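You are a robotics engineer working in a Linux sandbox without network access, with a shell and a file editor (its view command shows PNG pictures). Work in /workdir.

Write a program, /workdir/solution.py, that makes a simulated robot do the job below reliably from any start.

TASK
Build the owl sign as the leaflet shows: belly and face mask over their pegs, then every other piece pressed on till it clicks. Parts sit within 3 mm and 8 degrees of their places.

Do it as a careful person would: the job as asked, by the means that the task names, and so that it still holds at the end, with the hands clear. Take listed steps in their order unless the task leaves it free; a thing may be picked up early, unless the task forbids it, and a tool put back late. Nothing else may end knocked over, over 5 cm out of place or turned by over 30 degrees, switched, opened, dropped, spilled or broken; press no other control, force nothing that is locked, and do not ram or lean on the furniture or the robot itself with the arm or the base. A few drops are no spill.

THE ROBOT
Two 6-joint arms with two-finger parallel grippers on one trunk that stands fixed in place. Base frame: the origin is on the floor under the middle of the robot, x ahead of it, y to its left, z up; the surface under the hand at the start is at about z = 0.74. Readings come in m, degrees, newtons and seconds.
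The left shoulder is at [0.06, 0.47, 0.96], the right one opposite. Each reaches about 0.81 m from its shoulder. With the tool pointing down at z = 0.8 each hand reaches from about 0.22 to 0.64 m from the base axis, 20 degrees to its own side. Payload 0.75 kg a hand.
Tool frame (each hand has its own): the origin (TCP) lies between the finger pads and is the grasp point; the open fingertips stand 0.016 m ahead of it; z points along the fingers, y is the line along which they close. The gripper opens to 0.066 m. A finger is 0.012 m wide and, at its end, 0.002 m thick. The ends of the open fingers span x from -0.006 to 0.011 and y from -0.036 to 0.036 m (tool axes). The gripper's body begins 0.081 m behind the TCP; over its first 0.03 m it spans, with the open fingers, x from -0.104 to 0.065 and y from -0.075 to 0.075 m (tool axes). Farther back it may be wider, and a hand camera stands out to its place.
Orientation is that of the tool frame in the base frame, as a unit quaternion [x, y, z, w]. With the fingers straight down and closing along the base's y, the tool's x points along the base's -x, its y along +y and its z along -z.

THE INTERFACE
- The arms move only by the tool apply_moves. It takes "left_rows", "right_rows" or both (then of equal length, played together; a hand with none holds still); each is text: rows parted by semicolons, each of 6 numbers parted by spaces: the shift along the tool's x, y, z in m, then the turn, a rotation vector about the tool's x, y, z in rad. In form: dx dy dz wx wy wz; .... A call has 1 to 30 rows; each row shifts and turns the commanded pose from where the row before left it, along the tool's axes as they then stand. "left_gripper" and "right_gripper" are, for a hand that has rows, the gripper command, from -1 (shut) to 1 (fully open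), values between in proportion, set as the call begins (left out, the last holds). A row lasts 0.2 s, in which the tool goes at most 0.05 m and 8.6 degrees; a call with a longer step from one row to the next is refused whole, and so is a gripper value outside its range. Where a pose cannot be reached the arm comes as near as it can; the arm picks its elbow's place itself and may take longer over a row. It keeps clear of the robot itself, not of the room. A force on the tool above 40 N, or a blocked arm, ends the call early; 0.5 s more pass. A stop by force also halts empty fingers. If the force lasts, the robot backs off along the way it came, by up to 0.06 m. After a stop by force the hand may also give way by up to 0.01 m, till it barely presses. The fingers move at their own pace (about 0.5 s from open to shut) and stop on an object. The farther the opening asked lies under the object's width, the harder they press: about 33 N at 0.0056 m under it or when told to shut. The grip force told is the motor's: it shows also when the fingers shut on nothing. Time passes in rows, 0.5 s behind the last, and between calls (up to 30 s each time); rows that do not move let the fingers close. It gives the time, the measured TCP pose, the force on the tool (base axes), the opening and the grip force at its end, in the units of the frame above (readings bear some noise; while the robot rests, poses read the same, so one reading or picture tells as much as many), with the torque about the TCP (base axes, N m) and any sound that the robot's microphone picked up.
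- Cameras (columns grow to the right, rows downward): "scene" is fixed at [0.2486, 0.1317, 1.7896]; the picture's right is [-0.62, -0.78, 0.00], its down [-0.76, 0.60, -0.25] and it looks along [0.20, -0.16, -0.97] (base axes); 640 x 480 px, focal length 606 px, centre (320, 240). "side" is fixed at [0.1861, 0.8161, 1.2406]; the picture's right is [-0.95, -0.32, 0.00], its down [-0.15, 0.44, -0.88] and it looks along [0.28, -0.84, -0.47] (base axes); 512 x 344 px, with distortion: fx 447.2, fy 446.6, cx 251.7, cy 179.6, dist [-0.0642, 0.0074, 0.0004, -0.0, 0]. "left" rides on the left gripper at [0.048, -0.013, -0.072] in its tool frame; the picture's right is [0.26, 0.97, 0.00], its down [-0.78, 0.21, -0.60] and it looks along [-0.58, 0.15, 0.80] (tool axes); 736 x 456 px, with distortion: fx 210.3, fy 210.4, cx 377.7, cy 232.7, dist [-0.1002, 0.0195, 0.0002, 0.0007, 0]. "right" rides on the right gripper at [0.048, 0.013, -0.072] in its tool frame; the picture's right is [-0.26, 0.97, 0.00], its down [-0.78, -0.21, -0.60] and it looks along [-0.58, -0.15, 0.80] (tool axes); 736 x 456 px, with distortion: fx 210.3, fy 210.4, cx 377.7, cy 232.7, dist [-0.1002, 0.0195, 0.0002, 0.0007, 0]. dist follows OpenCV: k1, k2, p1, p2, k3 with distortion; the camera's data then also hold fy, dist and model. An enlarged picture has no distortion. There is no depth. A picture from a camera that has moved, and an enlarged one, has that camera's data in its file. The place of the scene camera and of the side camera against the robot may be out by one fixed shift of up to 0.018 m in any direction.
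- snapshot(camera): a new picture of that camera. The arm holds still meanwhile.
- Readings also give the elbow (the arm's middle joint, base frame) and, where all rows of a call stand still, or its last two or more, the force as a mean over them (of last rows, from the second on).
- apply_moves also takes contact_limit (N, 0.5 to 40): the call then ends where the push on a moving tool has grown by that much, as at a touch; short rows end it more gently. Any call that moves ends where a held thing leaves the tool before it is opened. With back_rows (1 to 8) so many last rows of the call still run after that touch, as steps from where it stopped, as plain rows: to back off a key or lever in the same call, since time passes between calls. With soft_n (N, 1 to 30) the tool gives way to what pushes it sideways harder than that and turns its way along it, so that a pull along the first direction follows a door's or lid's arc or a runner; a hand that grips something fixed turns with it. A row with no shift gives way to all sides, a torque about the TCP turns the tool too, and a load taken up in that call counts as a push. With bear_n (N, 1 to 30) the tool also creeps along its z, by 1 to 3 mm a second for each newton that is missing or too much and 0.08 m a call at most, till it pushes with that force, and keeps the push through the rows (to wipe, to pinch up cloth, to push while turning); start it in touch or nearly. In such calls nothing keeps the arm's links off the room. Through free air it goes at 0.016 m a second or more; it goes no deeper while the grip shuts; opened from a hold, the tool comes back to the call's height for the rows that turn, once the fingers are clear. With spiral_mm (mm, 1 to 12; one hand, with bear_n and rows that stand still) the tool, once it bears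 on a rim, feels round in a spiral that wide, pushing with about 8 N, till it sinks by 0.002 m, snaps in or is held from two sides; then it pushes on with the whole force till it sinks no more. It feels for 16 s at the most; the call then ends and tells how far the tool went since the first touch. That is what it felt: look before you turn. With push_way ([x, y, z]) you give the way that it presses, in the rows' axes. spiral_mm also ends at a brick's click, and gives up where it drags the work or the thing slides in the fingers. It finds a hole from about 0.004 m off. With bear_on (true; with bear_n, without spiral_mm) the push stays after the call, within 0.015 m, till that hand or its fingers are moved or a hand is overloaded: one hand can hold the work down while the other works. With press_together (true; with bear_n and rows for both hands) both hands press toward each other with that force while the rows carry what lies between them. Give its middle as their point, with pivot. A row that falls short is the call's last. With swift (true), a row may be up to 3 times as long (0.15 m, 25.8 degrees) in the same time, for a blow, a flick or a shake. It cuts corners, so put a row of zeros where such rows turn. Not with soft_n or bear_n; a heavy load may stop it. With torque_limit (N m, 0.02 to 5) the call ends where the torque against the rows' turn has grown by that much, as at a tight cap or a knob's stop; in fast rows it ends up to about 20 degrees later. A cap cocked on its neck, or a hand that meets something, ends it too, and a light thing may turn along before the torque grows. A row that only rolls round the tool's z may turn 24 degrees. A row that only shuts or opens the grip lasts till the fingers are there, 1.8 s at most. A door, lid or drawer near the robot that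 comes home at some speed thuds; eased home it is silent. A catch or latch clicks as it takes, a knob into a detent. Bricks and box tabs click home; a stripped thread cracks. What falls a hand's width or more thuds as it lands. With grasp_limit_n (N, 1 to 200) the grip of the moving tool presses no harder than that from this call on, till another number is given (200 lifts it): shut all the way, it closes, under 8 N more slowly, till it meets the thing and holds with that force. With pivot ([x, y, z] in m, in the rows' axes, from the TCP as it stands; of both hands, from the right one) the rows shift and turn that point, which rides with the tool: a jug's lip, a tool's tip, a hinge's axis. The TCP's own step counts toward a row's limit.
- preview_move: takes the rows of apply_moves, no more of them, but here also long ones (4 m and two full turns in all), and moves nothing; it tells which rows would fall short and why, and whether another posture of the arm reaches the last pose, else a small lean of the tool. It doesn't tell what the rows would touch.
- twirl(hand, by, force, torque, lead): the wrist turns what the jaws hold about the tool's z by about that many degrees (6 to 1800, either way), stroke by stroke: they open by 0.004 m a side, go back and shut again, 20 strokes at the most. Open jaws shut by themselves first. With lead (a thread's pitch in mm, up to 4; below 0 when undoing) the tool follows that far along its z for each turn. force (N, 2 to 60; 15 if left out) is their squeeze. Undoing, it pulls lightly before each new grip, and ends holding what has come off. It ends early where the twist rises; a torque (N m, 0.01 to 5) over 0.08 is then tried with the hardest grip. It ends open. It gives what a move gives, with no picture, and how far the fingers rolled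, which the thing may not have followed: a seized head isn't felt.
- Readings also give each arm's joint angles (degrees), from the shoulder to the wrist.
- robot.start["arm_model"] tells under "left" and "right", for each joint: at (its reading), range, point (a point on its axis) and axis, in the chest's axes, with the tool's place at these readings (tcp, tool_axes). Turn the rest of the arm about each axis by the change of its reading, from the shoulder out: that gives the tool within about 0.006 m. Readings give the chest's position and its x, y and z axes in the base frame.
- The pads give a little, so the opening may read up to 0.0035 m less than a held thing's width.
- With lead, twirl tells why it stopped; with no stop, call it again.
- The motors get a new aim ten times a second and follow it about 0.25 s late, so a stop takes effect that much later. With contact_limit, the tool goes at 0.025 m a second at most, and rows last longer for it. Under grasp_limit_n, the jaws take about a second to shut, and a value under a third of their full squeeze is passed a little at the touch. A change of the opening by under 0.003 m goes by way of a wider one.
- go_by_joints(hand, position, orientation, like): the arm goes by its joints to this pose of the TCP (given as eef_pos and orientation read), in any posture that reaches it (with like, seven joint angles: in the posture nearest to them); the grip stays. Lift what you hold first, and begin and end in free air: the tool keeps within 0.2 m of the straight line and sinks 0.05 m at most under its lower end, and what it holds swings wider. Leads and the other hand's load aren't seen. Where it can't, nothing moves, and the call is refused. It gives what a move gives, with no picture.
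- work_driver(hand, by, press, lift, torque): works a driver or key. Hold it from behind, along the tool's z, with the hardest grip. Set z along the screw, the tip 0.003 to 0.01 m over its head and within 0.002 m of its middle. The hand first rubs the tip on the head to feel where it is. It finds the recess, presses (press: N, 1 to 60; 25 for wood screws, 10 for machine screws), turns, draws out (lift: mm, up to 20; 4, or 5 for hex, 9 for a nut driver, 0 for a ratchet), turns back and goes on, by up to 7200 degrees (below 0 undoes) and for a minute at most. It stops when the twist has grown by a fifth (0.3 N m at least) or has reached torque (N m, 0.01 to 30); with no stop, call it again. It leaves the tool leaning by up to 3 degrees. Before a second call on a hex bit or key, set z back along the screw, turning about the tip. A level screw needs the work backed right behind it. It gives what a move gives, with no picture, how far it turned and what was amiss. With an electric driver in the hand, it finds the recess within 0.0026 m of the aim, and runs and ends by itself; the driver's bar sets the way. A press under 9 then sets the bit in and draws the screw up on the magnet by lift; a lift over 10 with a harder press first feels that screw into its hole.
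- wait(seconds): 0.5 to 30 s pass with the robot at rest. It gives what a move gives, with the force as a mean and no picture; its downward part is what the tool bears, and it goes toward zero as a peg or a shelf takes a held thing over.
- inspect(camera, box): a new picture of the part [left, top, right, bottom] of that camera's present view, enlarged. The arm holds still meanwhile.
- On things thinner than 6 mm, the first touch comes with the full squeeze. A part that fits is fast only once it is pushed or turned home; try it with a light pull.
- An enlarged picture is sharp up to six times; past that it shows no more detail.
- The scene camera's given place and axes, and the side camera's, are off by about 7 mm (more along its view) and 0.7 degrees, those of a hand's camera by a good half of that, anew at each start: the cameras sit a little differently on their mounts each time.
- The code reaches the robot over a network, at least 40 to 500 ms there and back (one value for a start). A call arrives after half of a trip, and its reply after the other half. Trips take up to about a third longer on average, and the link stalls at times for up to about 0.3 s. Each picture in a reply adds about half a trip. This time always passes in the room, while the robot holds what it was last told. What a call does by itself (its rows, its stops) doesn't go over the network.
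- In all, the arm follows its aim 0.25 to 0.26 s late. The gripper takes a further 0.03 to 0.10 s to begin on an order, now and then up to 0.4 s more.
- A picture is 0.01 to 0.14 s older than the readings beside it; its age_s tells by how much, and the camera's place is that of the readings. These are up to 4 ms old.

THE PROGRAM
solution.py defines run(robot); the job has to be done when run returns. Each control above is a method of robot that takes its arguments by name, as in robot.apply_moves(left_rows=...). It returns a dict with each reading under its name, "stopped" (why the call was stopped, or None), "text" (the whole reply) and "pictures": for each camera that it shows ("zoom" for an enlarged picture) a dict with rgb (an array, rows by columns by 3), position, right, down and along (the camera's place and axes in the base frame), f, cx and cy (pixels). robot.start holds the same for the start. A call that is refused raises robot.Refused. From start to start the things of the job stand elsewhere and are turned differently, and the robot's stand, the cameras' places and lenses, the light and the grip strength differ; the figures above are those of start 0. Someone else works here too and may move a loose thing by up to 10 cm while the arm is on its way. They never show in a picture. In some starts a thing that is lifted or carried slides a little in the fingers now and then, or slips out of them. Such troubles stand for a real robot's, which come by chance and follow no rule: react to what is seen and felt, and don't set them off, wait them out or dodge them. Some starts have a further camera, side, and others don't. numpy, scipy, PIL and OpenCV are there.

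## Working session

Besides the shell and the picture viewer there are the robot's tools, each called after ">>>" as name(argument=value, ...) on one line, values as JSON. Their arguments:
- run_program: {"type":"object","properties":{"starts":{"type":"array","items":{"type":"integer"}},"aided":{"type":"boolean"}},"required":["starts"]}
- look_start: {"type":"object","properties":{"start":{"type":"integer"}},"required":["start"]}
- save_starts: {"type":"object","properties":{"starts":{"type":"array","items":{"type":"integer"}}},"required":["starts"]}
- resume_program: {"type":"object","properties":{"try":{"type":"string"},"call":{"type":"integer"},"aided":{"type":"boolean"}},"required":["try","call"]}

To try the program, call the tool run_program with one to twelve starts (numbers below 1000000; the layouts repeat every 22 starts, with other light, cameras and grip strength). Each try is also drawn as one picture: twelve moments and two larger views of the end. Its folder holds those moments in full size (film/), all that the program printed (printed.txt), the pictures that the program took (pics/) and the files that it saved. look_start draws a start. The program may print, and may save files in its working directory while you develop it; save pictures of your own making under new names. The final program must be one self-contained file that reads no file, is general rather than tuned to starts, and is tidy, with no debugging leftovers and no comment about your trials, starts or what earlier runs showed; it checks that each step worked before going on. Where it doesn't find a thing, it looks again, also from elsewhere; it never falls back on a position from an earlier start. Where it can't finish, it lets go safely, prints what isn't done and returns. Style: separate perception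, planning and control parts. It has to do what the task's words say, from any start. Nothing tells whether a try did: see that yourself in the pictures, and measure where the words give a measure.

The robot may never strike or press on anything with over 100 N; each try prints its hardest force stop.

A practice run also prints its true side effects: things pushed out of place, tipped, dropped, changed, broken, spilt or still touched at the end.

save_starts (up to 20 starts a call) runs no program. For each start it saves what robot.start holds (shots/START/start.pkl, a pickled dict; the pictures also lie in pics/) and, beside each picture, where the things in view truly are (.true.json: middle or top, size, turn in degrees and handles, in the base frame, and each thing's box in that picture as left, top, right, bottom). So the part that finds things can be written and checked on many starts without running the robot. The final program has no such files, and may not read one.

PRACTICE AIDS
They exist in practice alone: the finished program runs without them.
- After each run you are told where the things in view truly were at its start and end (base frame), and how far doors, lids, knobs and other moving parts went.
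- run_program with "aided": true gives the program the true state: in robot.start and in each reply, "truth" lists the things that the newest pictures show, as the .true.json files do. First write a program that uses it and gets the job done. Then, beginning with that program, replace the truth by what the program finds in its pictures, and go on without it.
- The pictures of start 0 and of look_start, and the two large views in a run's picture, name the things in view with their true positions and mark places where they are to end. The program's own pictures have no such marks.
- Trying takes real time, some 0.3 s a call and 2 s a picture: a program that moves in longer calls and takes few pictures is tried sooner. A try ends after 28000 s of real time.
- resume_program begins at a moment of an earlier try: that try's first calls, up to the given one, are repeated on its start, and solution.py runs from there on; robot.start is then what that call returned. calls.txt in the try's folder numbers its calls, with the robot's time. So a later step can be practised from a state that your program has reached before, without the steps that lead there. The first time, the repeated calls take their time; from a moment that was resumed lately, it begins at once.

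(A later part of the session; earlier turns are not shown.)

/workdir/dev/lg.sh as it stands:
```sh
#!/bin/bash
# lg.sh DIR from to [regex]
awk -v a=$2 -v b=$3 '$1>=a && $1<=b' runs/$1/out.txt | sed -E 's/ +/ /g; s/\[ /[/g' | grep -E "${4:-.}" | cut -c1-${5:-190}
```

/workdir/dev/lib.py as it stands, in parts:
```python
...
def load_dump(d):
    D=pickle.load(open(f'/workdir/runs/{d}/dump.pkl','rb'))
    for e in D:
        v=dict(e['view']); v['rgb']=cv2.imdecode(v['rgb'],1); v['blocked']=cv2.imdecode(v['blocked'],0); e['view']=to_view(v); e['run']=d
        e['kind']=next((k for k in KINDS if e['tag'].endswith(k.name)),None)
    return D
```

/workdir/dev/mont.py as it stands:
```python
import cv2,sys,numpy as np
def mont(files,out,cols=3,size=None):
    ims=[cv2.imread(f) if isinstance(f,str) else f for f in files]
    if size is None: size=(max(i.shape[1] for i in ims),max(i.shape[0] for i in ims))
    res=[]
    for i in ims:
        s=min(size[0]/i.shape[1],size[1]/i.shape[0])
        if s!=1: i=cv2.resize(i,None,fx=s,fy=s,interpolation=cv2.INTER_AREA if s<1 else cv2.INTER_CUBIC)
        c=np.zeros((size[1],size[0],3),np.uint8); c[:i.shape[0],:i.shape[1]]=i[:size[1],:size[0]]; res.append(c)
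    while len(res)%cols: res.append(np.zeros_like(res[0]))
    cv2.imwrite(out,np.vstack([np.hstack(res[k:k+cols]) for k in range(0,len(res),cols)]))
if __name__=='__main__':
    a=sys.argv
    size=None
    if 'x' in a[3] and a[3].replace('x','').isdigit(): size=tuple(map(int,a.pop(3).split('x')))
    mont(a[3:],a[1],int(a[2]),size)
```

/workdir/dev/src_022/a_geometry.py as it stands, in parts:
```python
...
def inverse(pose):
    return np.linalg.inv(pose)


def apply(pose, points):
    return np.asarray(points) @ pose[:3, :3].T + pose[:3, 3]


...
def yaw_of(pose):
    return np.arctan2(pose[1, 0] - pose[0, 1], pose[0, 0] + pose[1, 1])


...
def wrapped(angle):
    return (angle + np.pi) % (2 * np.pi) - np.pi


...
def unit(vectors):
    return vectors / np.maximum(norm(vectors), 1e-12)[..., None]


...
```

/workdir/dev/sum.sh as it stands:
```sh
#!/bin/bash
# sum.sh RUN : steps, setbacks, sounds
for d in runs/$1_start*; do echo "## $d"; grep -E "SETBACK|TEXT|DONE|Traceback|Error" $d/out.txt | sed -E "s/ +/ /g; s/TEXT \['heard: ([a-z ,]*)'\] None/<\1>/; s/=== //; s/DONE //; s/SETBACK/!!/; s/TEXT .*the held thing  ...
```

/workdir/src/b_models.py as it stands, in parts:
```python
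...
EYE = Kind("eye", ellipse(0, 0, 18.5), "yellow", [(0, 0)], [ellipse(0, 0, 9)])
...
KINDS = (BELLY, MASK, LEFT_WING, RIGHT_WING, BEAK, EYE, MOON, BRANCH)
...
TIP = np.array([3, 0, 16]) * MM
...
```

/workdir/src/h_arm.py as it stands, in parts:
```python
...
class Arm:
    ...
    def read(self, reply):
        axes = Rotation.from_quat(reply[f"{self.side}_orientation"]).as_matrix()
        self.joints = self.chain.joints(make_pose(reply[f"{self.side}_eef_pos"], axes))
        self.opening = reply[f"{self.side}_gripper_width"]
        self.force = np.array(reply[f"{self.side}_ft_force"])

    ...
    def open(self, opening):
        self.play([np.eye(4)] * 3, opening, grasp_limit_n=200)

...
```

```bash
cd /workdir; dev/sum.sh 025 900; dev/lg.sh 025_start669 120 175 . 220
```

```text
## runs/025_start660
99 belly; 138 face mask; 172 <snap>; 175 left wing; 210 <snap>; 213 right wing; 249 <snap>; 252 beak; 286 <snap>; 289 eye; 324 <snap>; 327 eye; 362 <snap>; 365 moon; 419 <snap>; 422 branch; 

## runs/025_start662
59 !! belly the belly is not where it was; 96 belly; 158 face mask; 190 <snap>; 193 left wing; 251 <snap>; 254 right wing; 288 <snap>; 289 <pop>; 304 <snap>; 307 beak; 342 <snap>; 345 eye; 378 <snap>; 381 eye; 439 <snap>; 442 moon; 496 <snap>; 499 branch; 

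## runs/025_start665
83 belly; 146 face mask; 183 <snap>; 186 left wing; 244 <snap>; 247 right wing; 298 !! beak the beak is not where it was; 362 <snap>; 365 beak; 421 <snap>; 424 eye; 461 <snap>; 464 eye; 500 <snap>; 503 moon; 539 <snap>; 542 branch; 

## runs/025_start667
104 belly; 146 face mask; 176 <snap>; 179 left wing; 214 <snap>; 217 right wing; 250 <snap>; 253 beak; 287 <snap>; 290 eye; 326 <snap>; 329 eye; 363 <snap>; 366 moon; 401 <snap>; 404 branch; 

## runs/025_start668
75 belly; 131 face mask; 162 <snap>; 165 left wing; 192 <snap>; 195 right wing; 246 <snap>; 249 beak; 282 <snap>; 285 eye; 314 <snap>; 317 eye; 373 <snap>; 376 moon; 406 <snap>; 409 branch; 

## runs/025_start669
102 belly; 141 face mask; 163 !! left wing the left wing is not in the hand; 174 !! left wing no arm reaches there; 180 !! left wing no arm reaches there; 186 !! left wing no arm reaches there; 192 !! left wing no arm reaches there; 198 !! left wing no arm reaches there; 204 !! left wing no arm reaches there; 210 !! left wing no arm reaches there; 

## runs/025_start671
93 belly; 155 face mask; 188 <snap>; 191 left wing; 228 <snap>; 231 right wing; 267 <snap>; 270 beak; 326 <snap>; 329 eye; 364 <snap>; 367 eye; 422 <snap>; 425 moon; 461 <snap>; 464 branch; 

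## runs/025_start672
94 belly; 141 SLIP; 141 !! face mask the left arm did not get through: stopped in row 4 (left hand): the held thing left the tool; the commanded pose is now the measured one; 185 face mask; 221 <snap>; 224 left wing; 261 <snap>; 264 right wing; 298 <snap>; 301 beak; 338 <snap>; 341 eye; 378 <snap>; 381 eye; 440 <snap>; 443 moon; 478 <snap>; 481 branch; 

## runs/025_start673
81 belly; 123 face mask; 157 <snap>; 160 left wing; 191 <snap>; 194 right wing; 247 <snap>; 250 beak; 283 <snap>; 286 eye; 320 <snap>; 323 eye; 399 <snap>; 402 moon; 459 <snap>; 462 branch; 

## runs/025_start676
96 belly; 110 !! face mask the face mask is not where it was; 133 SLIP; 133 !! face mask the left arm did not get through: stopped in row 8 (left hand): the held thing left the tool; the commanded pose is now the measured one; 179 face mask; 225 <snap>; 228 left wing; 285 <snap>; 288 right wing; 345 <snap>; 346 <pop>; 360 <snap>; 363 beak; 399 <snap>; 402 eye; 439 <snap>; 442 eye; 504 <snap>; 507 moon; 554 <snap>; 557 branch; 

## runs/025_start678
90 belly; 145 face mask; 196 <snap>; 199 left wing; 252 <snap>; 255 right wing; 312 <snap>; 315 beak; 370 <snap>; 373 eye; 407 <snap>; 410 eye; 479 <snap>; 482 moon; 539 <snap>; 542 branch; 

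## runs/025_start679
95 belly; 223 !! face mask no way of holding the face mask reaches its place; 329 !! face mask no way of holding the face mask reaches its place; 439 !! face mask no way of holding the face mask reaches its place; 550 !! face mask no way of holding the face mask reaches its place; 657 !! face mask no way of holding the face mask reaches its place; 702 SLIP; 702 !! face mask the left arm did not get through: stopped in row 3 (left hand): the held thing left the tool; the commanded pose is now the measured one; 745 !! face mask the face mask is not in the hand; 805 face mask; 839 <snap>; 842 left wing; 873 <snap>; 876 right wing; 890 !! beak the views of the beak disagree; 906 !! beak the views of the beak disagree; 944 <snap>; 945 <pop>; 955 <snap>; 958 beak; 993 <snap>; 996 eye; 1031 <snap>; 1034 eye; 1088 <snap>; 1091 moon; 1123 <snap>; 1126 branch; 

 120 262.3 mv l travel<hover<put_on p [405.9 -55.2 819.6] err [-1.2 2.1 -2.2 0.8 -0.5 -0.6] F [-3.3 4.2 0.1] w 51.9
 121 262.3 load face mask sup 0.99 n 335 e 0.12 moved [0. 0. 0.1 0.1 0.1 -0. ] tilt 1.0 tip [25.8 -0.8 -6.5] 0.1s
 122 262.3 plaque see_plaque<hover<put_on sup 1.00 n 420 e 0.14 moved [-0.5 -0. -0.7 -0.2 -0.1 -0. ] 0.2s
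 123 265.1 mv l approach<hover<put_on p [408.5 -57.8 806.3] err [2. -0.5 2.5 -0.3 -0.1 0.1] F [-0.7 0.8 0.6] w 51.9
 124 266.6 cr l approach<hover err [1.5 0.5 3.8 -0.3 -0.1 0.6] F [0.8 -1.1 1.6] w 51.9
 125 267.7 cr l approach<hover err [0.1 2.7 -1. 0.4 0.1 0.3] F [-1.6 3. 1.6] w 51.9
 126 268.8 cr l approach<hover err [-1.8 -0. -1.2 0.2 0. -0.1] F [-1.4 1.9 0.5] w 51.9
 127 270.1 cr l approach<hover err [-1.5 -0.5 -1.6 0.1 -0. -0. ] F [-3.9 3.4 0.3] w 51.9
 128 271.2 cr l approach<hover err [0.4 -1.1 -1. -0.1 -0.2 -0.2] F [0.6 -1. -0.2] w 51.9
 129 272.3 cr l approach<hover err [-0.5 0.4 -1.5 0.3 0.1 -0.2] F [-1.1 2.1 0.3] w 51.9
 130 273.5 cr l lower<put_on err [-0.2 0.2 12.2 0. 0.2 -0.1] F [-2.5 2.3 1.3] w 51.9
 131 274.6 cr l lower<put_on err [-0.4 0.7 7.2 0.3 0.5 0. ] F [-3.3 3.7 0.7] w 51.9
 132 275.8 cr l lower<put_on err [1. -1. 5.8 0.1 -0.2 -0. ] F [-2.2 2.7 2. ] w 51.9
 133 276.9 cr l lower<put_on err [0.6 -0.9 3.3 0.1 -0. 0. ] F [-3.3 3.7 0.6] w 51.9
 134 278.1 cr l lower<put_on err [0.9 -1. 3.3 0. -0.1 0.1] F [0.5 -0.5 -0.1] w 51.9
 135 279.2 cr l lower<put_on err [0.8 -0.7 0.5 -0.2 -0.2 0.1] F [2.2 -2.1 0.9] w 51.9
 135 279.2 lower put_on left 0.5
 136 280.7 open l moved [-0.2 0.2 -0.5 0. 0.2 -0. ] F [0.1 -0.9 0.1] w 57.2
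 137 281.9 relax l moved [0.3 -0. 1.4 0.1 0.2 0.4] F [-2.2 2.5 0.1]
 138 284.7 mv l rise<let_go<put_on p [406.9 -57. 824.6] err [-0.6 0.7 -4.6 -0.1 0.2 -0. ] F [0.7 -2.1 -2.6] w 57.2
 139 284.7 plaque see_plaque<offset<seat sup 0.99 n 555 e 0.17 moved [1.3 -1.1 0. 0. 0. -0. ] 0.2s
 140 284.7 piece face mask see_piece<offset<seat merit 0.71 moved [0.5 -0.2 -5.3 0.3 0.3 -0.4] at [394.2 -90.1 771.4] tilt 0.0 1.1s
 141 284.7 find see_piece<offset<seat face mask 0.69 [396.7 -91.3 771.7] t0 n[-0. -0. 1.]
 141 284.7 piece face mask see_piece<offset<seat merit 0.74 moved [0. 0. -0. -0. 0.1 -0. ] at [394.4 -90. 771.6] tilt 0.0 0.9s
 141 284.7 offset face mask [0.6 0.6] [0.4 -0.1 0.4 0.2 -0.1 -0.3]
 141 284.7 === DONE face mask
 141 284.7 === STEP left wing
 143 297.2 mv l park<overview<survey p [251. 530.4 1020.6] err [1. 0.4 0.6 -1.2 -1.3 -0.1] F [2.6 0.6 0.1] w 65.9
 149 297.2 plaque overview<survey<locate sup 0.97 n 885 e 0.21 moved [0.5 -0.2 0.6 0.1 0.1 -0. ] 0.2s
 149 297.2 survey plaque [435.1 -112.4 759. ] 61.7 right wing [460.1 -421.3 757.2] t13; left wing [650.7 55.5 756. ] t13; eye [374.4 -295.9 760.4] t5; moon [408.4 192.2 759.5] t2; eye [635.1 -134.5 755.4] t25; branch [62
 149 297.2 pick left wing cost 18.5 left q [-33. 66. 43. -12. 32. -5.] tip [-0. -6.1 -2.2] lean 37 w 32.6 0.3s
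 151 314.2 mv l travel<size_up<prepare p [632.7 65.2 798.1] err [-6.9 0.6 -16. 0.6 1.5 -0.2] F [-5.7 3.6 0.7] w 65.9
 152 314.2 piece left wing see_piece<size_up<prepare merit 1.14 moved [-2.8 1.6 -1.8 0.5 -1.9 -1.3] at [648.2 57.4 754.1] tilt 11.0 0.3s
 152 314.2 pick left wing cost 15.5 left q [-35. 65. 46. 0. 30. -10.] tip [-0. -6.1 -4.2] lean 40 w 32.6 0.3s
 153 317.0 mv l approach<take<fetch p [638. 66.5 784.3] err [2.1 0.8 2.1 -0.1 -0.5 -0.1] F [1.2 -0.8 1. ] w 43.0
 154 318.5 cr l approach<take err [1.3 0.9 3.9 -0.3 -0.1 0.2] F [-1.1 0.8 1. ] w 43.0
 155 319.6 cr l approach<take err [-0.2 1.2 -0.7 -0.1 0.2 0.1] F [-4.9 3.4 1.5] w 43.0
 156 320.9 cr l lower<take err [-0.2 1.4 2.6 0.2 0.4 0.1] F [-4.1 2.5 1.6] w 43.0
 157 322.1 cr l lower<take err [1.5 -0.1 1.7 -0.1 -0.4 -0.1] F [-1.3 1.2 0.9] w 43.0
 158 323.2 cr l lower<take err [0.6 -1.6 1.8 -0. -0.6 -0.2] F [-2.1 0.9 1.8] w 43.0
 159 324.4 cr l lower<take err [-1.6 -1.5 -2.2 0. 0.2 -0.1] F [-2.1 0.5 1.3] w 43.0
 159 324.4 lower take left -2.2
 160 325.5 cr l lower<take err [-2.2 -0.6 -1.3 0.2 0.5 -0.2] F [-4.3 3.2 1.3] w 43.0
 160 325.5 lower take left -1.3
 162 329.9 close l moved [0.5 0.8 -1.4 0.2 -0.1 0.1] F [-5. 2.6 2.2] w 0.2
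 163 332.2 mv l rise<take<fetch p [634.1 66.2 789.5] err [0.3 1. -3.1 0.2 0.4 0.3] F [5.9 -4.1 -2.2] w 0.2
 163 332.2 === SETBACK left wing the left wing is not in the hand
 164 333.4 relax l moved [-0.7 0.8 -1.9 0.3 -0.1 -0.2] F [3.7 -2.7 -1. ]
 165 335.7 open l moved [-1.3 -0.2 -1. -0.1 0.7 0. ] F [-2.6 1.4 0.5] w 5.6
 166 338.0 mv l rise<recover<persist p [631. 67.9 814.3] err [-1.1 1.1 -2.3 0.5 0.6 0.1] F [1. -0.3 -2. ] w 5.6
 166 338.0 === STEP left wing
 168 346.1 mv l park<overview<survey p [249.7 529.8 1016.4] err [-0.3 -0.2 -3.6 -1.3 -2.4 -0.6] F [1. 0.1 0.6] w 65.4
 174 346.1 plaque overview<survey<locate sup 0.97 n 882 e 0.21 moved [-0. 0. -0. -0. -0. 0.] 0.2s
 174 346.1 survey plaque [435.1 -112.3 759. ] 61.7 right wing [460.1 -421.3 757.2] t13; left wing [670.7 33.1 751.9] t4; eye [374.3 -295.9 759.4] t2; moon [408.3 192.3 759.5] t2; eye [635.1 -134.5 755.3] t25; branch [623
 174 346.1 pick left wing cost inf 0.1s
 174 346.1 === SETBACK left wing no arm reaches there
 174 346.1 === STEP left wing
```

```bash
cd /workdir; dev/lg.sh 022_start449 0 260 'wing' 220 | grep -v survey | head -20; ls runs/025_start669/pics | sed -n 1,200p | tr '\n' ' ' | cut -c1-1200; python3 dev/mont.py view/m.png 2 760x480 runs/025_start669/o0152_piece.jpg $(ls runs/025_start669/pics/*.png | awk -F/ '{n=$NF+0; if(n>=0) print}' | tail -1) runs/025_start669/o0149_scene.jpg runs/025_start669/o0174_scene.jpg
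```

```text
 162 319.4 === STEP left wing
 170 329.4 pick left wing cost 15.2 left q [-35. 66. 44. 1. 32. -9.] tip [-0. -6.1 -4.2] lean 39 w 32.6 0.4s
 173 347.1 piece left wing see_piece<size_up<fetch merit 1.11 moved [-1.2 -0.1 -2. -0.7 -0. 0.6] at [641.6 44. 754.3] tilt 11.2 0.1s
 173 347.1 pick left wing cost 15.0 left q [-35. 66. 45. 1. 31. -9.] tip [0.1 -6.2 -3.4] lean 40 w 32.6 0.3s
 182 361.6 load left wing sup 0.99 n 107 e 0.19 moved [3.5 -2. -0.2 0.1 -1.7 2.7] tilt 10.5 tip [-0.9 -10.1 -2.6] 0.1s
 190 381.5 pick left wing cost 0.0 right q [61. 47. 76. 1. 57. 150.] tip [0.7 6. -8. ] lean -0 w 33.8 0.1s
 195 399.2 piece left wing see_piece<size_up<fetch merit 1.13 moved [2.9 0.2 -0.4 0.6 -1.5 -0.3] at [302.4 -20.4 750.3] tilt 1.4 0.2s
 195 399.2 pick left wing cost 0.0 right q [61. 46. 77. -0. 56. 151.] tip [0.7 6. -8. ] lean -1 w 33.8 0.2s
 203 412.8 load left wing sup 0.86 n 124 e 0.13 moved [-1.5 1.7 -0.1 -0. 1.1 -0.5] tilt 0.4 tip [0.6 10.3 -9.5] 0.4s
 206 427.0 load left wing sup 0.62 n 91 e 0.12 moved [0.1 0. 0. -0.3 0.2 0.1] tilt 0.3 tip [0.6 10.3 -9.5] 1.4s
 219 447.4 === DONE left wing
 219 447.4 === STEP right wing
 227 458.4 pick right wing cost 0.1 right q [-1. 31. 108. 19. 43. 72.] tip [-0.7 6. -8. ] lean -12 w 33.8 0.2s
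 229 470.4 piece right wing see_piece<size_up<fetch merit 1.24 moved [1.5 1.6 1. 0.2 -0.8 -0.3] at [453.6 -432.2 757.7] tilt 12.5 0.2s
 229 470.4 pick right wing cost 0.1 right q [-1. 31. 109. 19. 42. 72.] tip [-0.7 6. -8. ] lean -12 w 33.8 0.2s
 238 485.3 load right wing sup 0.97 n 139 e 0.17 moved [-2.2 2.1 0.7 0.4 1.6 -7.8] tilt 13.0 tip [-0.5 8.5 -10.4] 0.1s
 241 496.3 load right wing sup 0.64 n 90 e 0.15 moved [-2.2 1.3 0.6 1.2 1.3 3.2] tilt 1.4 tip [-0.3 5.6 -11.2] 1.4s
 256 516.9 piece right wing see_piece<offset<seat merit 1.01 moved [-1.3 -0.6 1.4 -0.1 -0.4 -0.1] at [464.5 -103.9 784.5] tilt 0.7 0.2s
 256 516.9 offset right wing [1. 2.8] [0.1 -0.9 2.5 -0.5 -0.3 -0.4]
000_left.json 000_left.png 000_right.json 000_right.png 000_scene.json 000_scene.png 000_side.json 000_side.png 004_zoom.json 004_zoom.png 005_zoom.json 005_zoom.png 006_zoom.json 006_zoom.png 007_zoom.json 007_zoom.png 008_zoom.json 008_zoom.png 009_zoom.json 009_zoom.png 015_zoom.json 015_zoom.png 018_zoom.json 018_zoom.png 022_zoom.json 022_zoom.png 025_zoom.json 025_zoom.png 028_zoom.json 028_zoom.png 032_zoom.json 032_zoom.png 033_zoom.json 033_zoom.png 034_zoom.json 034_zoom.png 035_zoom.json 035_zoom.png 036_zoom.json 036_zoom.png 037_zoom.json 037_zoom.png 041_zoom.json 041_zoom.png 045_zoom.json 045_zoom.png 048_zoom.json 048_zoom.png 052_zoom.json 052_zoom.png 055_zoom.json 055_zoom.png 061_zoom.json 061_zoom.png 062_zoom.json 062_zoom.png 063_zoom.json 063_zoom.png 064_zoom.json 064_zoom.png 065_zoom.json 065_zoom.png 066_zoom.json 066_zoom.png 067_zoom.json 067_zoom.png 068_zoom.json 068_zoom.png 069_zoom.json 069_zoom.png 070_zoom.json 070_zoom.png 071_zoom.json 071_zoom.png 072_zoom.json 072_zoom.png 076_zoom.json 076_zoom.png 086_zoom.json 086_zoom.png 100_zoom.json 100_zoom.png 109_zoom.json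 109_zoom.png 111_zoom.json 111_zoom.png 112_zoom.json 112_zoom.png 124_zoom
```

View /workdir/view/m.png

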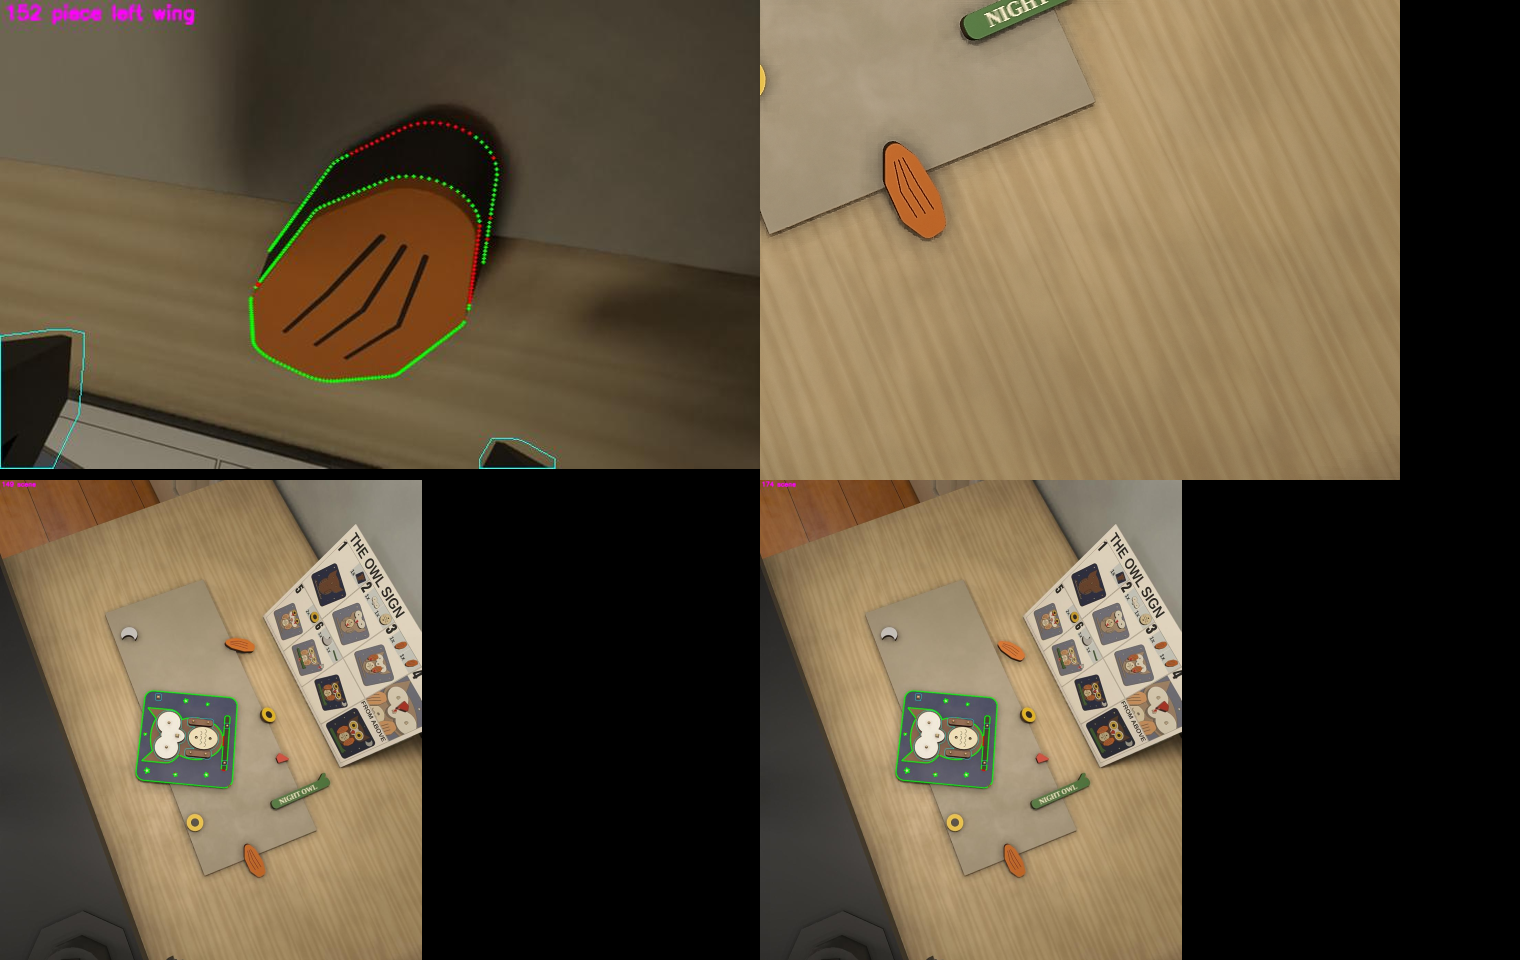

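```bash
cd /workdir; cat src/e_kinematics.py; python3 - <<'E'
import pickle
s=pickle.load(open('/workdir/shots/9/start.pkl','rb'))
for j in s['arm_model']['left']['joints'] if 'joints' in s['arm_model']['left'] else s['arm_model']['left'].items(): print(j)
E
```

```text
# ----------------------------------------------------------------------------
# Planning: the arms' kinematics
# ----------------------------------------------------------------------------

WRIST_TO_TOOL = np.array([[0.0, 0, 1], [0, 1, 0], [-1, 0, 0]])
ELBOW_OFFSET = np.arctan2(0.06, 0.3)
PLATFORM_FRONT, PLATFORM_TOP = 0.2, 0.82


def about(axis, angles):
    """Turns about the x, y or z axis, one for each angle."""
    angles = np.asarray(angles, float)
    i, j = (axis + 1) % 3, (axis + 2) % 3
    matrices = np.zeros(angles.shape + (3, 3))
    matrices[..., axis, axis] = 1
    matrices[..., i, i] = matrices[..., j, j] = np.cos(angles)
    matrices[..., j, i], matrices[..., i, j] = np.sin(angles), -np.sin(angles)
    return matrices


def tool_axes(heading, lean):
    """Fingers down, leaning toward the heading; with a lean above 0 the camera is on the low side."""
    return about(2, heading) @ about(1, -np.asarray(lean)) @ np.diag([-1.0, 1, -1])


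class Chain:
    """Waist, shoulder, elbow, forearm roll, wrist pitch and wrist roll of one arm."""

    def __init__(self, model, chest):
        points = np.array(model["point"]) + chest
        self.shoulder = points[1]
        self.upper, self.fore = norm(points[3] - points[1]), norm(points[5] - points[3])
        self.hand = norm(np.array(model["tcp"]) + chest - points[5])
        self.limits = np.radians(np.delete(model["range"], 2, 0))

    def forward(self, joints):
        waist, shoulder, elbow, roll, pitch, twist = np.moveaxis(joints, -1, 0)
        upper = about(2, waist) @ about(1, shoulder + ELBOW_OFFSET - np.pi / 2)
        fore = about(2, waist) @ about(1, shoulder + elbow - np.pi / 2)
        axes = fore @ about(0, roll) @ about(1, pitch) @ about(0, twist) @ WRIST_TO_TOOL
        position = self.shoulder + self.upper * upper[..., 0] + self.fore * fore[..., 0] + self.hand * axes[..., 2]
        return make_pose(position, axes)

    def joints(self, poses):
        wrist = poses[..., :3, 3] - self.hand * poses[..., :3, 2] - self.shoulder
        waist = np.arctan2(wrist[..., 1], wrist[..., 0])
        bend = np.arccos(np.clip((norm(wrist) ** 2 - self.upper ** 2 - self.fore ** 2)
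                                 / (2 * self.upper * self.fore), -1, 1))
        rise = (np.arctan2(wrist[..., 2], norm(wrist[..., :2]))
                + np.arctan2(self.fore * np.sin(bend), self.upper + self.fore * np.cos(bend)))
        fore = about(2, waist) @ about(1, bend - rise)
        m = np.swapaxes(fore, -1, -2) @ poses[..., :3, :3] @ WRIST_TO_TOOL.T
        return np.stack([waist, np.pi / 2 - rise - ELBOW_OFFSET, bend + ELBOW_OFFSET,
                         np.arctan2(m[..., 1, 0], -m[..., 2, 0]), np.arccos(np.clip(m[..., 0, 0], -1, 1)),
                         np.arctan2(m[..., 0, 1], m[..., 0, 2])], -1)

    def strain(self, joints):
        """A cost that grows as postures near the arm's bounds; it is infinite for those beyond."""
        hand = apply_each(self.forward(joints), HAND_POINTS)
        gap = np.maximum(hand[..., 0] - PLATFORM_FRONT, hand[..., 2] - PLATFORM_TOP).min(-1)
        joints = np.degrees(joints)
        bend, roll, pitch = joints[..., 2] - np.degrees(ELBOW_OFFSET), np.abs(joints[..., 3]), joints[..., 4]
        margin = np.minimum(joints - np.degrees(self.limits[:, 0]), np.degrees(self.limits[:, 1]) - joints).min(-1)
        cost = (np.maximum(50 - bend, 0) / 22) ** 2 + (np.maximum(32 - pitch, 0) / 11) ** 2 + (roll / 70) ** 2
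        cost += (np.maximum(14 - margin, 0) / 6) ** 2 + (np.maximum(0.03 - gap, 0) / 0.012) ** 2
        return np.where((bend > 16) & (pitch > 11) & (roll < 105) & (margin > 3) & (gap > 0.012), cost, np.inf)


class Calibration:
    """The errors of an arm's joint readings, base and camera mount, learnt from views of the plaque."""

    SPREAD = np.r_[np.radians([1.5, 0.7, 0.7, 4, 4, 4]), [20 * MM] * 3, [4 * MM] * 3, np.radians([0.4] * 3)]
    NOISE = np.r_[[0.4 * MM] * 3, np.radians([0.12] * 3)]

    def __init__(self, chain, given_mount):
        self.chain, self.given_mount = chain, given_mount
        self.forget()

    def forget(self):
        self.errors, self.sightings = np.zeros(15), []

    @property
    def mount(self):
        return nudged(self.given_mount, self.errors[9:])

    def tool(self, joints):
        """Where the tool is at these joint readings."""
        return shifted(self.chain.forward(joints + self.errors[:6]), self.errors[6:9])

    def joints(self, poses):
        """What the joints read when the tool is at these poses."""
        return self.chain.joints(shifted(poses, -self.errors[6:9])) - self.errors[:6]

    def learn(self, joints, seen, plaque):
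        """Add a sighting of the plaque in the camera's frame. Returns the worst misfit, in units of the noise."""
        self.sightings.append((joints, seen, plaque))

        def misfits(scaled):
            self.errors = scaled * self.SPREAD
            gaps = [difference(self.tool(q) @ self.mount @ local, known) for q, local, known in self.sightings]
            return np.r_[np.ravel(gaps / self.NOISE), scaled]
        return np.abs(misfits(least_squares(misfits, self.errors / self.SPREAD).x)).max()
('at', [55.5, 33.4, 0.0, 51.96, 0.02, 95.79, 55.18])
('range', [[-175.0, 175.0], [-104.0, 70.0], [0.0, 0.0], [2.0, 178.0], [-175.0, 175.0], [-105.0, 126.0], [-175.0, 175.0]])
('point', [[0.06, 0.47, -0.048], [0.06, 0.47, 0.0], [0.06, 0.47, 0.0], [0.1817, 0.2929, 0.2177], [0.2946, 0.1286, 0.2339], [0.351, 0.0465, 0.242], [0.3498, 0.0482, 0.1372]])
('axis', [[0.0, 0.0, -1.0], [0.8242, 0.5663, 0.0], [0.0, 0.0, 0.0], [0.8242, 0.5663, 0.0], [-0.5645, 0.8215, -0.0809], [0.8242, 0.5663, -0.0003], [0.0116, -0.0163, 0.9998]])
('slides', [False, False, False, False, False, False, False])
('tcp', [0.3488, 0.0497, 0.0423])
('tool_axes', [[-0.9999, 0.0048, 0.0109], [0.005, 0.9999, 0.0163], [-0.0108, 0.0163, -0.9998]])
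```

```bash
cd /workdir; dev/lg.sh 025_start679 95 330 'pick|nudge|load|close|SETB|piece f' 180 | head -50
```

```text
 101 235.5 pick face mask cost inf 0.1s
 104 254.2 piece face mask see_piece<size_up<prepare merit 0.94 moved [0.2 -0.3 0.3 -0.3 0.7 0.1] at [691.4 207.6 757.5] tilt 9.7 0.2s
 104 254.2 pick face mask cost inf 0.1s
 104 254.2 nudge face mask 7.4 left [740.7 255.3 747. ] [695.4 224. 747. ] lean 40
 118 295.3 pick face mask cost 20.0 left q [-23. 67. 41. -29. 44. -120.] tip [30.3 2.2 -3. ] lean -35 w 54.6 0.3s
 121 309.8 piece face mask see_piece<size_up<prepare merit 0.97 moved [0.7 -0.3 -0.4 -0.1 1. -0.1] at [682.3 169.8 759.1] tilt 0.1 0.2s
 121 309.8 pick face mask cost 22.4 left q [-22. 67. 43. -37. 42. 66.] tip [29.7 2.7 -2.8] lean 40 w 56.1 0.5s
 124 321.2 piece face mask see_piece<size_up<prepare merit 0.94 moved [-0.1 -0.1 0. -0.1 -0.1 0.1] at [682.2 169.8 759.1] tilt 0.2 0.2s
 124 321.2 pick face mask cost 20.8 left q [-22. 67. 43. -37. 41. 66.] tip [29.7 2.7 -2.8] lean 40 w 56.1 0.4s
 124 321.2 nudge face mask 3.8 left [732.9 205.8 755.2] [668.6 207.4 755.2] lean 40
 132 346.0 close l moved [1.9 -1.4 -0.4 -0.4 -0.9 0.1] F [2.5 -1.4 3.5] w 53.0
 134 348.4 load face mask sup 0.97 n 308 e 0.17 moved [-0.8 1.9 0. 0.1 0.4 3.7] tilt 0.7 tip [31.7 2.9 -2.9] 0.1s
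 142 369.1 pick face mask cost 6.7 left q [-50. 41. 99. 63. 39. 64.] tip [-26.6 0.1 -4.8] lean -40 w 54.0 0.6s
 145 379.3 piece face mask see_piece<size_up<prepare merit 0.96 moved [-0.1 0. -0.9 -0.1 -0.1 0.3] at [511.1 181.5 758.8] tilt 0.3 0.2s
 145 379.3 pick face mask cost 6.8 left q [-50. 41. 99. 63. 39. 64.] tip [-26.6 0.1 -4.8] lean -40 w 54.0 0.5s
 154 394.7 close l moved [0.5 -0.3 0.1 -0.1 -0.1 0.2] F [-2.4 2.3 3.5] w 51.6
 156 397.1 load face mask sup 0.99 n 350 e 0.12 moved [6.6 5.1 0.2 0.2 -0.1 8.5] tilt 0.6 tip [-34.4 -0.8 -5.7] 0.1s
 164 421.4 pick face mask cost 6.3 left q [-10. 55. 68. -44. 66. -65.] tip [-26.6 0.1 -4.8] lean -40 w 54.0 0.6s
 166 424.3 piece face mask see_piece<size_up<prepare merit 0.95 moved [-0.1 0.1 -0.1 -0. 0.2 0.1] at [542.9 219.4 759.3] tilt 0.1 0.3s
 166 424.3 pick face mask cost 6.3 left q [-10. 55. 68. -44. 66. -65.] tip [-26.6 0.1 -4.8] lean -40 w 54.0 0.7s
 174 439.1 close l moved [-0.6 0.4 -2.9 -0. -0. 0.4] F [0.5 0.7 3.8] w 51.4
 176 441.5 load face mask sup 0.99 n 352 e 0.14 moved [2. -9.5 -0.2 0.1 0.1 6.9] tilt 0.3 tip [-34.9 -0.9 -6.6] 0.1s
 183 454.7 pick face mask cost 6.3 left q [-11. 55. 68. -44. 66. -65.] tip [-26.6 0.1 -4.8] lean -40 w 54.0 0.6s
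 185 457.7 piece face mask see_piece<size_up<prepare merit 0.95 moved [-0. 0.4 -0.1 -0.1 0. -0.2] at [543.3 219.3 759.3] tilt 0.1 0.3s
 185 457.7 pick face mask cost 6.3 left q [-10. 55. 68. -44. 66. -65.] tip [-26.6 0.1 -4.8] lean -40 w 54.0 0.7s
 194 473.4 close l moved [0.5 -0. -1.6 -0.2 -0.3 -0.3] F [-3.3 0.1 1. ] w 51.4
 196 475.7 load face mask sup 0.99 n 355 e 0.14 moved [2.7 -8.9 -0.1 0.1 -0.1 8.5] tilt 0.0 tip [-34.7 -0.8 -5.7] 0.1s
 203 490.1 pick face mask cost 6.3 left q [-10. 55. 68. -45. 66. -64.] tip [-26.6 0.1 -4.8] lean -40 w 54.0 0.6s
 205 493.0 piece face mask see_piece<size_up<prepare merit 0.95 moved [-0.1 0.1 -0.4 0.1 0.3 0. ] at [543.2 219.1 759. ] tilt 0.1 0.2s
 205 493.0 pick face mask cost 6.3 left q [-10. 55. 68. -44. 66. -65.] tip [-26.6 0.1 -4.8] lean -40 w 54.0 0.4s
 213 507.4 close l moved [0.7 -0.2 -2.4 -0.1 -0.3 -0.1] F [-3. 0.2 2.7] w 51.6
 215 509.8 load face mask sup 0.99 n 356 e 0.14 moved [2.8 -8.3 0.4 0. 0.1 7.1] tilt 0.3 tip [-34.7 -0.9 -6.7] 0.1s
 223 524.3 === SETBACK face mask no way of holding the face mask reaches its place
 231 534.9 pick face mask cost 6.3 left q [-11. 54. 70. -44. 64. -64.] tip [-26.6 0.1 -4.8] lean -39 w 54.0 0.5s
 233 548.4 piece face mask see_piece<size_up<prepare merit 0.95 moved [1.2 0.6 -0.8 -0.5 1.1 -0.1] at [544.3 218.6 759.1] tilt 0.1 0.3s
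 233 548.4 pick face mask cost 6.4 left q [-11. 55. 68. -45. 66. -65.] tip [-26.6 0.1 -4.8] lean -40 w 54.0 0.6s
 242 563.7 close l moved [-0.7 0.1 -0.5 -0.2 0.4 -0.2] F [-0.5 1.3 4.5] w 51.5
 244 566.1 load face mask sup 0.99 n 356 e 0.14 moved [2.3 -7.4 0.3 -0.1 -0.1 8.6] tilt 0.4 tip [-33.9 -0.7 -6.8] 0.3s
 251 580.0 pick face mask cost 6.4 left q [-11. 55. 68. -45. 65. -65.] tip [-26.6 0.1 -4.8] lean -40 w 54.0 0.7s
 253 583.2 piece face mask see_piece<size_up<prepare merit 0.95 moved [0.2 0.3 -0.2 0. 0.6 0. ] at [544.4 217.9 759.1] tilt 0.1 0.3s
 253 583.2 pick face mask cost 6.4 left q [-11. 55. 68. -45. 66. -65.] tip [-26.6 0.1 -4.8] lean -40 w 54.0 0.6s
 261 597.7 close l moved [0.4 -0.3 0. -0.2 -0. -0.1] F [-2.6 1. 1.1] w 51.6
 263 600.1 load face mask sup 0.99 n 355 e 0.14 moved [2.6 -8.3 0.1 -0. -0.1 8.3] tilt 0.2 tip [-34.5 -0.8 -6.7] 0.1s
 270 613.5 pick face mask cost 6.3 left q [-11. 55. 68. -45. 66. -64.] tip [-26.6 0.1 -4.8] lean -40 w 54.0 0.4s
 272 616.4 piece face mask see_piece<size_up<prepare merit 0.95 moved [-0. 0.6 -0.3 0.2 0.4 0.1] at [542.2 217. 759.3] tilt 0.1 0.3s
 272 616.4 pick face mask cost 6.4 left q [-11. 55. 68. -44. 66. -65.] tip [-26.6 0.1 -4.8] lean -40 w 54.0 0.6s
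 282 633.1 close l moved [0.4 -0. -2.6 0.1 0. 0.4] F [0.9 0.6 5.3] w 51.5
 284 635.5 load face mask sup 0.99 n 348 e 0.14 moved [3.5 -8.8 -0.2 -0.1 -0.1 9.2] tilt 0.0 tip [-33.9 -0.7 -6.7] 0.1s
 291 649.0 pick face mask cost 6.4 left q [-11. 55. 68. -45. 65. -64.] tip [-26.6 0.1 -4.8] lean -40 w 54.0 0.7s
 293 652.4 piece face mask see_piece<size_up<prepare merit 0.95 moved [-0.2 0.2 -0.3 0.1 0.6 0.1] at [543.7 218.6 759.4] tilt 0.1 0.3s
```

```bash
cd /workdir; cat > dev/t24.py <<'E'
# how pieces slide at closing: planned vs seen
exec(open('/workdir/dev/lib.py').read())
import re
rows=[]
for d in sorted(sum([glob.glob(f'runs/{r}_start*') for r in sys.argv[1:]],[])):
    L=open(d+'/out.txt').read().split('\n'); closes=[int(l.split()[0]) for l in L if ' close ' in l]
    w={int(l.split()[0]):float(l.split()[-1]) for l in L if ' close ' in l and 'TEXT' not in l and 'SETB' not in l}
    for e in load_dump(d[5:]):
        if e['tag'].startswith('load') and e['n']-2 in w:
            g,p,T=e['guess'],e['pose'],e['tool']; k=e['kind']
            A=inverse(g)@T; B=inverse(p)@T
            lean=np.degrees(np.arcsin(-A[2,0])); fwd=unit(A[:3,0]*(1,1,0))*-np.sign(lean)
            ta,tb=apply(A,TIP),apply(B,TIP)
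            rows.append((k.name,lean,(ta-tb)@fwd*1e3,ta[2]*1e3,tb[2]*1e3,np.degrees(wrapped(yaw_of(inverse(g)@p)))*(k is not EYE),w[e['n']-2],d[14:],e['n'],ta[:2]*1e3))
pickle.dump(rows,open('/tmp/slide.pkl','wb'))
for k in KINDS:
    print(k.name)
    for lo,hi in ((-60,-32),(-32,-20),(-20,-8),(-8,8),(8,20),(20,32),(32,60)):
        r=[x for x in rows if x[0]==k.name and lo<=x[1]<hi]
        if r: print('  ',lo,hi,len(r),'fwd slide',np.round([x[2] for x in r][:16]).astype(int),'dz %.1f'%np.mean([x[4]-x[3] for x in r]),'yaw',np.round([x[5] for x in r][:8]).astype(int))
E
python3 dev/t24.py 022 025
```

```text
belly
   -60 -32 2 fwd slide [2 2] dz -0.2 yaw [3 5]
   -32 -20 21 fwd slide [0 1 1 1 0 0 0 0 0 0 0 0 1 0 0 1] dz -0.1 yaw [ 0  0 -4  0 -1  0 -1  0]
   -20 -8 2 fwd slide [1 0] dz -0.2 yaw [0 0]
   -8 8 4 fwd slide [0 0 0 1] dz 0.2 yaw [0 0 0 0]
   8 20 4 fwd slide [1 1 1 0] dz -0.1 yaw [ 0  0  0 -1]
   20 32 1 fwd slide [0] dz -0.2 yaw [0]
   32 60 2 fwd slide [1 1] dz -0.5 yaw [3 0]
face mask
   -60 -32 30 fwd slide [ 7 -1  0  7  7  8  7  7  6  7  7  8  6  9  8  8] dz -0.1 yaw [11 -1 -1  9  9  7  9  7]
   -32 -20 8 fwd slide [7 0 1 0 2 1 1 7] dz 0.1 yaw [-10   1   3   0   4   3   1 -10]
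   -20 -8 7 fwd slide [1 1 1 2 1 1 0] dz 0.1 yaw [-4  1  1  2 -2 -2  0]
   -8 8 8 fwd slide [ 3 -2 -1  0  0 -1  1  1] dz 0.1 yaw [ 6  0  0  1  0  1  3 -1]
   8 20 2 fwd slide [ 2 -1] dz -0.2 yaw [-2 -1]
   20 32 2 fwd slide [7 5] dz 0.1 yaw [-12   7]
   32 60 5 fwd slide [ 0  7  7 -1  7] dz -0.0 yaw [ -1   9   9   4 -11]
left wing
   -60 -32 4 fwd slide [0 3 0 0] dz 0.3 yaw [ -1 -11   0   0]
   -32 -20 7 fwd slide [-1  1  0  0  1  0  0] dz -0.0 yaw [-6  0  2  0  1  0  1]
   -20 -8 9 fwd slide [ 2  0 -1  1  0  0  0  0  1] dz -0.1 yaw [13 -2  0  2  0  0  0  0]
   -8 8 6 fwd slide [-2 -1  1 -1  1  0] dz -0.4 yaw [0 0 1 0 1 0]
   32 60 2 fwd slide [4 0] dz -0.2 yaw [3 0]
right wing
   -60 -32 3 fwd slide [-1  8  0] dz -0.3 yaw [ -1 -25   0]
   -32 -20 7 fwd slide [-1  0  7  0  3  0  0] dz -0.1 yaw [ -8   0 -24   0 -10   0  -1]
   -20 -8 6 fwd slide [0 0 0 0 0 0] dz -0.2 yaw [-1  0  0  0 -1  0]
   -8 8 10 fwd slide [ 0  1 -1 -2  0  0  0  0  1  0] dz 0.0 yaw [ 0  0 -1 -8 -1  0 -1 -1]
   8 20 1 fwd slide [0] dz 0.1 yaw [4]
beak
   -60 -32 4 fwd slide [0 0 0 1] dz 0.3 yaw [1 1 1 0]
   -32 -20 15 fwd slide [ 1  0  0  1  0 -1  0  0 -1  0 -1  0 -1  0  1] dz 0.5 yaw [ 2  0  0 -1 -1  1  0  0]
   -20 -8 9 fwd slide [ 0  2  0  1 -1  1  0  0  1] dz 0.0 yaw [ 1  1  1  0  0 -2  1  1]
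   -8 8 2 fwd slide [1 0] dz 0.1 yaw [ 0 -1]
   8 20 3 fwd slide [1 1 0] dz 0.1 yaw [0 0 0]
   32 60 1 fwd slide [-9] dz -4.9 yaw [-13]
eye
   -60 -32 20 fwd slide [ 0  0  0  0  0  0  1  0  0 -1  0  0  1  0  0  0] dz -0.1 yaw [0 0 0 0 0 0 0 0]
   -32 -20 13 fwd slide [ 1  1  0  0  0  0  0  1 -1  0 -1  0 -1] dz -0.1 yaw [0 0 0 0 0 0 0 0]
   -20 -8 11 fwd slide [ 0  0  1  0  0  1  0  1 -1  0  0] dz -0.2 yaw [0 0 0 0 0 0 0 0]
   -8 8 5 fwd slide [1 0 1 0 0] dz -0.3 yaw [0 0 0 0 0]
   32 60 1 fwd slide [0] dz -0.0 yaw [0]
moon
   -60 -32 4 fwd slide [0 1 1 0] dz -0.2 yaw [1 1 0 0]
   -32 -20 11 fwd slide [ 3  2 -1  0  1  1  0  0  1  0  0] dz -0.0 yaw [ 2  3 -1 -1  0  0  0  0]
   -20 -8 3 fwd slide [-1  0  0] dz -0.1 yaw [ 8  0 -1]
   -8 8 9 fwd slide [ 0 -1  1  0  1  0  1  1  1] dz -0.3 yaw [0 4 0 0 9 0 2 4]
   8 20 4 fwd slide [ 0  0  4 -1] dz -0.7 yaw [ 5  1 10 15]
   20 32 5 fwd slide [0 0 0 0 1] dz -0.3 yaw [ 2  0  1  0 -1]
   32 60 5 fwd slide [ 1 -2 -4  2  0] dz -1.9 yaw [-1 14 -2 11  0]
branch
   -32 -20 2 fwd slide [0 1] dz -0.1 yaw [0 0]
   -20 -8 10 fwd slide [3 0 0 1 0 1 0 0 0 0] dz 0.3 yaw [0 0 0 0 0 0 0 0]
   -8 8 12 fwd slide [ 0  1  1  1  0  0 -2 -1  1 -1  1  1] dz 0.0 yaw [0 0 0 0 0 0 0 0]
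   8 20 3 fwd slide [ 1 -1  0] dz 0.3 yaw [-1  0  0]
```

```bash
cd /workdir; cat > dev/t25.py <<'E'
exec(open('/workdir/dev/lib.py').read())
rows=set()
for d in sorted(sum([glob.glob(f'runs/{r}_start*') for r in sys.argv[2:]],[])):
    L=open(d+'/out.txt').read().split('\n')
    w={int(l.split()[0]):float(l.split()[-1]) for l in L if ' close ' in l and 'TEXT' not in l and 'SETB' not in l}
    for e in load_dump(d[5:]):
        if e['tag'].startswith('load') and e['n']-2 in w and sys.argv[1] in e['tag']:
            out=[]
            for p in (e['guess'],e['pose']):
                A=inverse(p)@e['tool']; t=apply(A,TIP)*1e3; c=A[:3,1]*np.sign(A[1,1]); z=A[:3,2].copy()
                if t[0]<0 and 'mask' in e['tag']: t[0]*=-1; c[0]*=-1; z[0]*=-1
                out+=[round(np.degrees(np.arctan2(c[1],c[0]))-90),round(t[0]),round(t[1])]
            rows.add((out[0],round(np.degrees(np.arcsin(z[:2]@(c[1],-c[0])))),*out[1:3],'->',*out[3:],w[e['n']-2]))
for r in sorted(rows): print(*r,end=' | ')
E
python3 dev/t25.py mask 021 022 023 024 025
```

```text
Traceback (most recent call last):
  File "/workdir/dev/t25.py", line 10, in <module>
    A=inverse(p)@e['tool']; t=apply(A,TIP)*1e3; c=A[:3,1]*np.sign(A[1,1]); z=A[:3,2].copy()
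                 ~^^^^^^^^
KeyError: 'tool'
```

```bash
cd /workdir; python3 dev/t25.py mask 022 023 024 025
```

```text
-16 -40 27 1 -> -6 34 -1 51.5 | -16 -39 29 1 -> -5 34 -1 51.2 | -15 -40 25 -2 -> -6 33 0 52.0 | -15 -40 25 0 -> -3 34 0 51.4 | -15 -40 26 0 -> -6 34 -1 51.7 | -15 -40 26 1 -> -6 34 -1 51.4 | -15 -40 26 1 -> -6 34 -1 51.6 | -15 -40 26 1 -> -4 34 -1 51.3 | -15 -40 26 1 -> -4 34 0 51.7 | -15 -40 26 2 -> -4 34 -1 51.2 | -15 -40 27 0 -> -6 35 -1 51.5 | -15 -40 27 1 -> -8 35 -1 51.4 | -15 -40 27 1 -> -7 34 -1 51.5 | -15 -40 27 1 -> -5 33 -1 51.5 | -15 -40 27 2 -> -6 34 -1 51.5 | -15 -40 27 3 -> -4 33 -1 51.4 | -15 -40 28 0 -> -6 34 -1 51.5 | -15 -40 28 1 -> -8 35 -1 51.6 | -15 -40 28 1 -> -7 34 -1 51.6 | -15 -40 28 1 -> -6 35 -1 51.4 | -15 -40 28 3 -> -5 35 -1 51.6 | -15 -39 26 0 -> -5 34 -1 51.5 | -15 -39 27 -1 -> -7 34 -1 51.6 | -15 -39 27 1 -> -6 34 -1 51.5 | -15 -39 27 1 -> -6 35 -1 51.4 | -15 -39 27 1 -> -4 33 -1 51.9 | -15 -39 27 1 -> -3 33 0 51.2 | -15 -39 28 3 -> -4 33 -1 51.5 | -15 -34 26 0 -> -4 34 0 51.0 | -15 -34 27 0 -> -6 34 0 51.4 | -15 -30 27 -1 -> -5 34 0 51.2 | -15 -30 28 1 -> -4 34 -1 51.4 | -7 -25 26 0 -> 0 31 0 51.7 | 1 -30 27 -1 -> 5 28 0 51.5 | 1 -25 27 -1 -> 5 28 0 51.8 | 1 -25 28 -2 -> 4 29 0 51.8 | 1 -10 27 -2 -> 5 29 -1 51.6 | 1 -10 28 1 -> 3 30 1 51.6 | 1 -9 29 0 -> 3 31 0 51.6 | 1 -1 26 0 -> 7 29 0 51.7 | 1 -1 29 0 -> 5 30 0 51.7 | 1 0 30 2 -> 1 32 0 51.9 | 1 1 31 0 -> 1 32 0 51.8 | 9 -14 29 2 -> 7 30 0 51.6 | 17 -25 27 0 -> 17 27 0 51.4 | 25 -25 25 0 -> 24 26 -1 51.9 | 25 -25 26 0 -> 24 26 -1 51.7 | 25 -20 27 -1 -> 24 28 0 52.0 | 25 -15 29 -2 -> 26 29 0 51.8 | 25 -14 27 1 -> 23 28 0 51.8 | 25 -5 29 -1 -> 27 30 0 51.8 | 25 -5 29 0 -> 25 28 0 51.9 | 25 0 30 1 -> 26 31 1 51.7 | 25 1 29 1 -> 24 29 0 51.8 | 25 15 30 0 -> 25 30 1 51.9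 | 25 25 30 -1 -> 25 30 0 51.9 | 25 45 32 0 -> 26 32 2 51.8 | 33 -14 29 0 -> 33 29 0 52.6 | 33 35 31 -1 -> 34 31 2 52.6 | 33 35 32 2 -> 33 32 2 52.4 | 33 40 31 0 -> 33 29 1 53.0 | 33 40 32 1 -> 33 32 2 52.8 | 41 30 30 0 -> 40 29 2 53.7 | 41 40 30 4 -> 38 32 3 53.0 | 49 -22 29 -2 -> 37 33 4 51.7 | 
```

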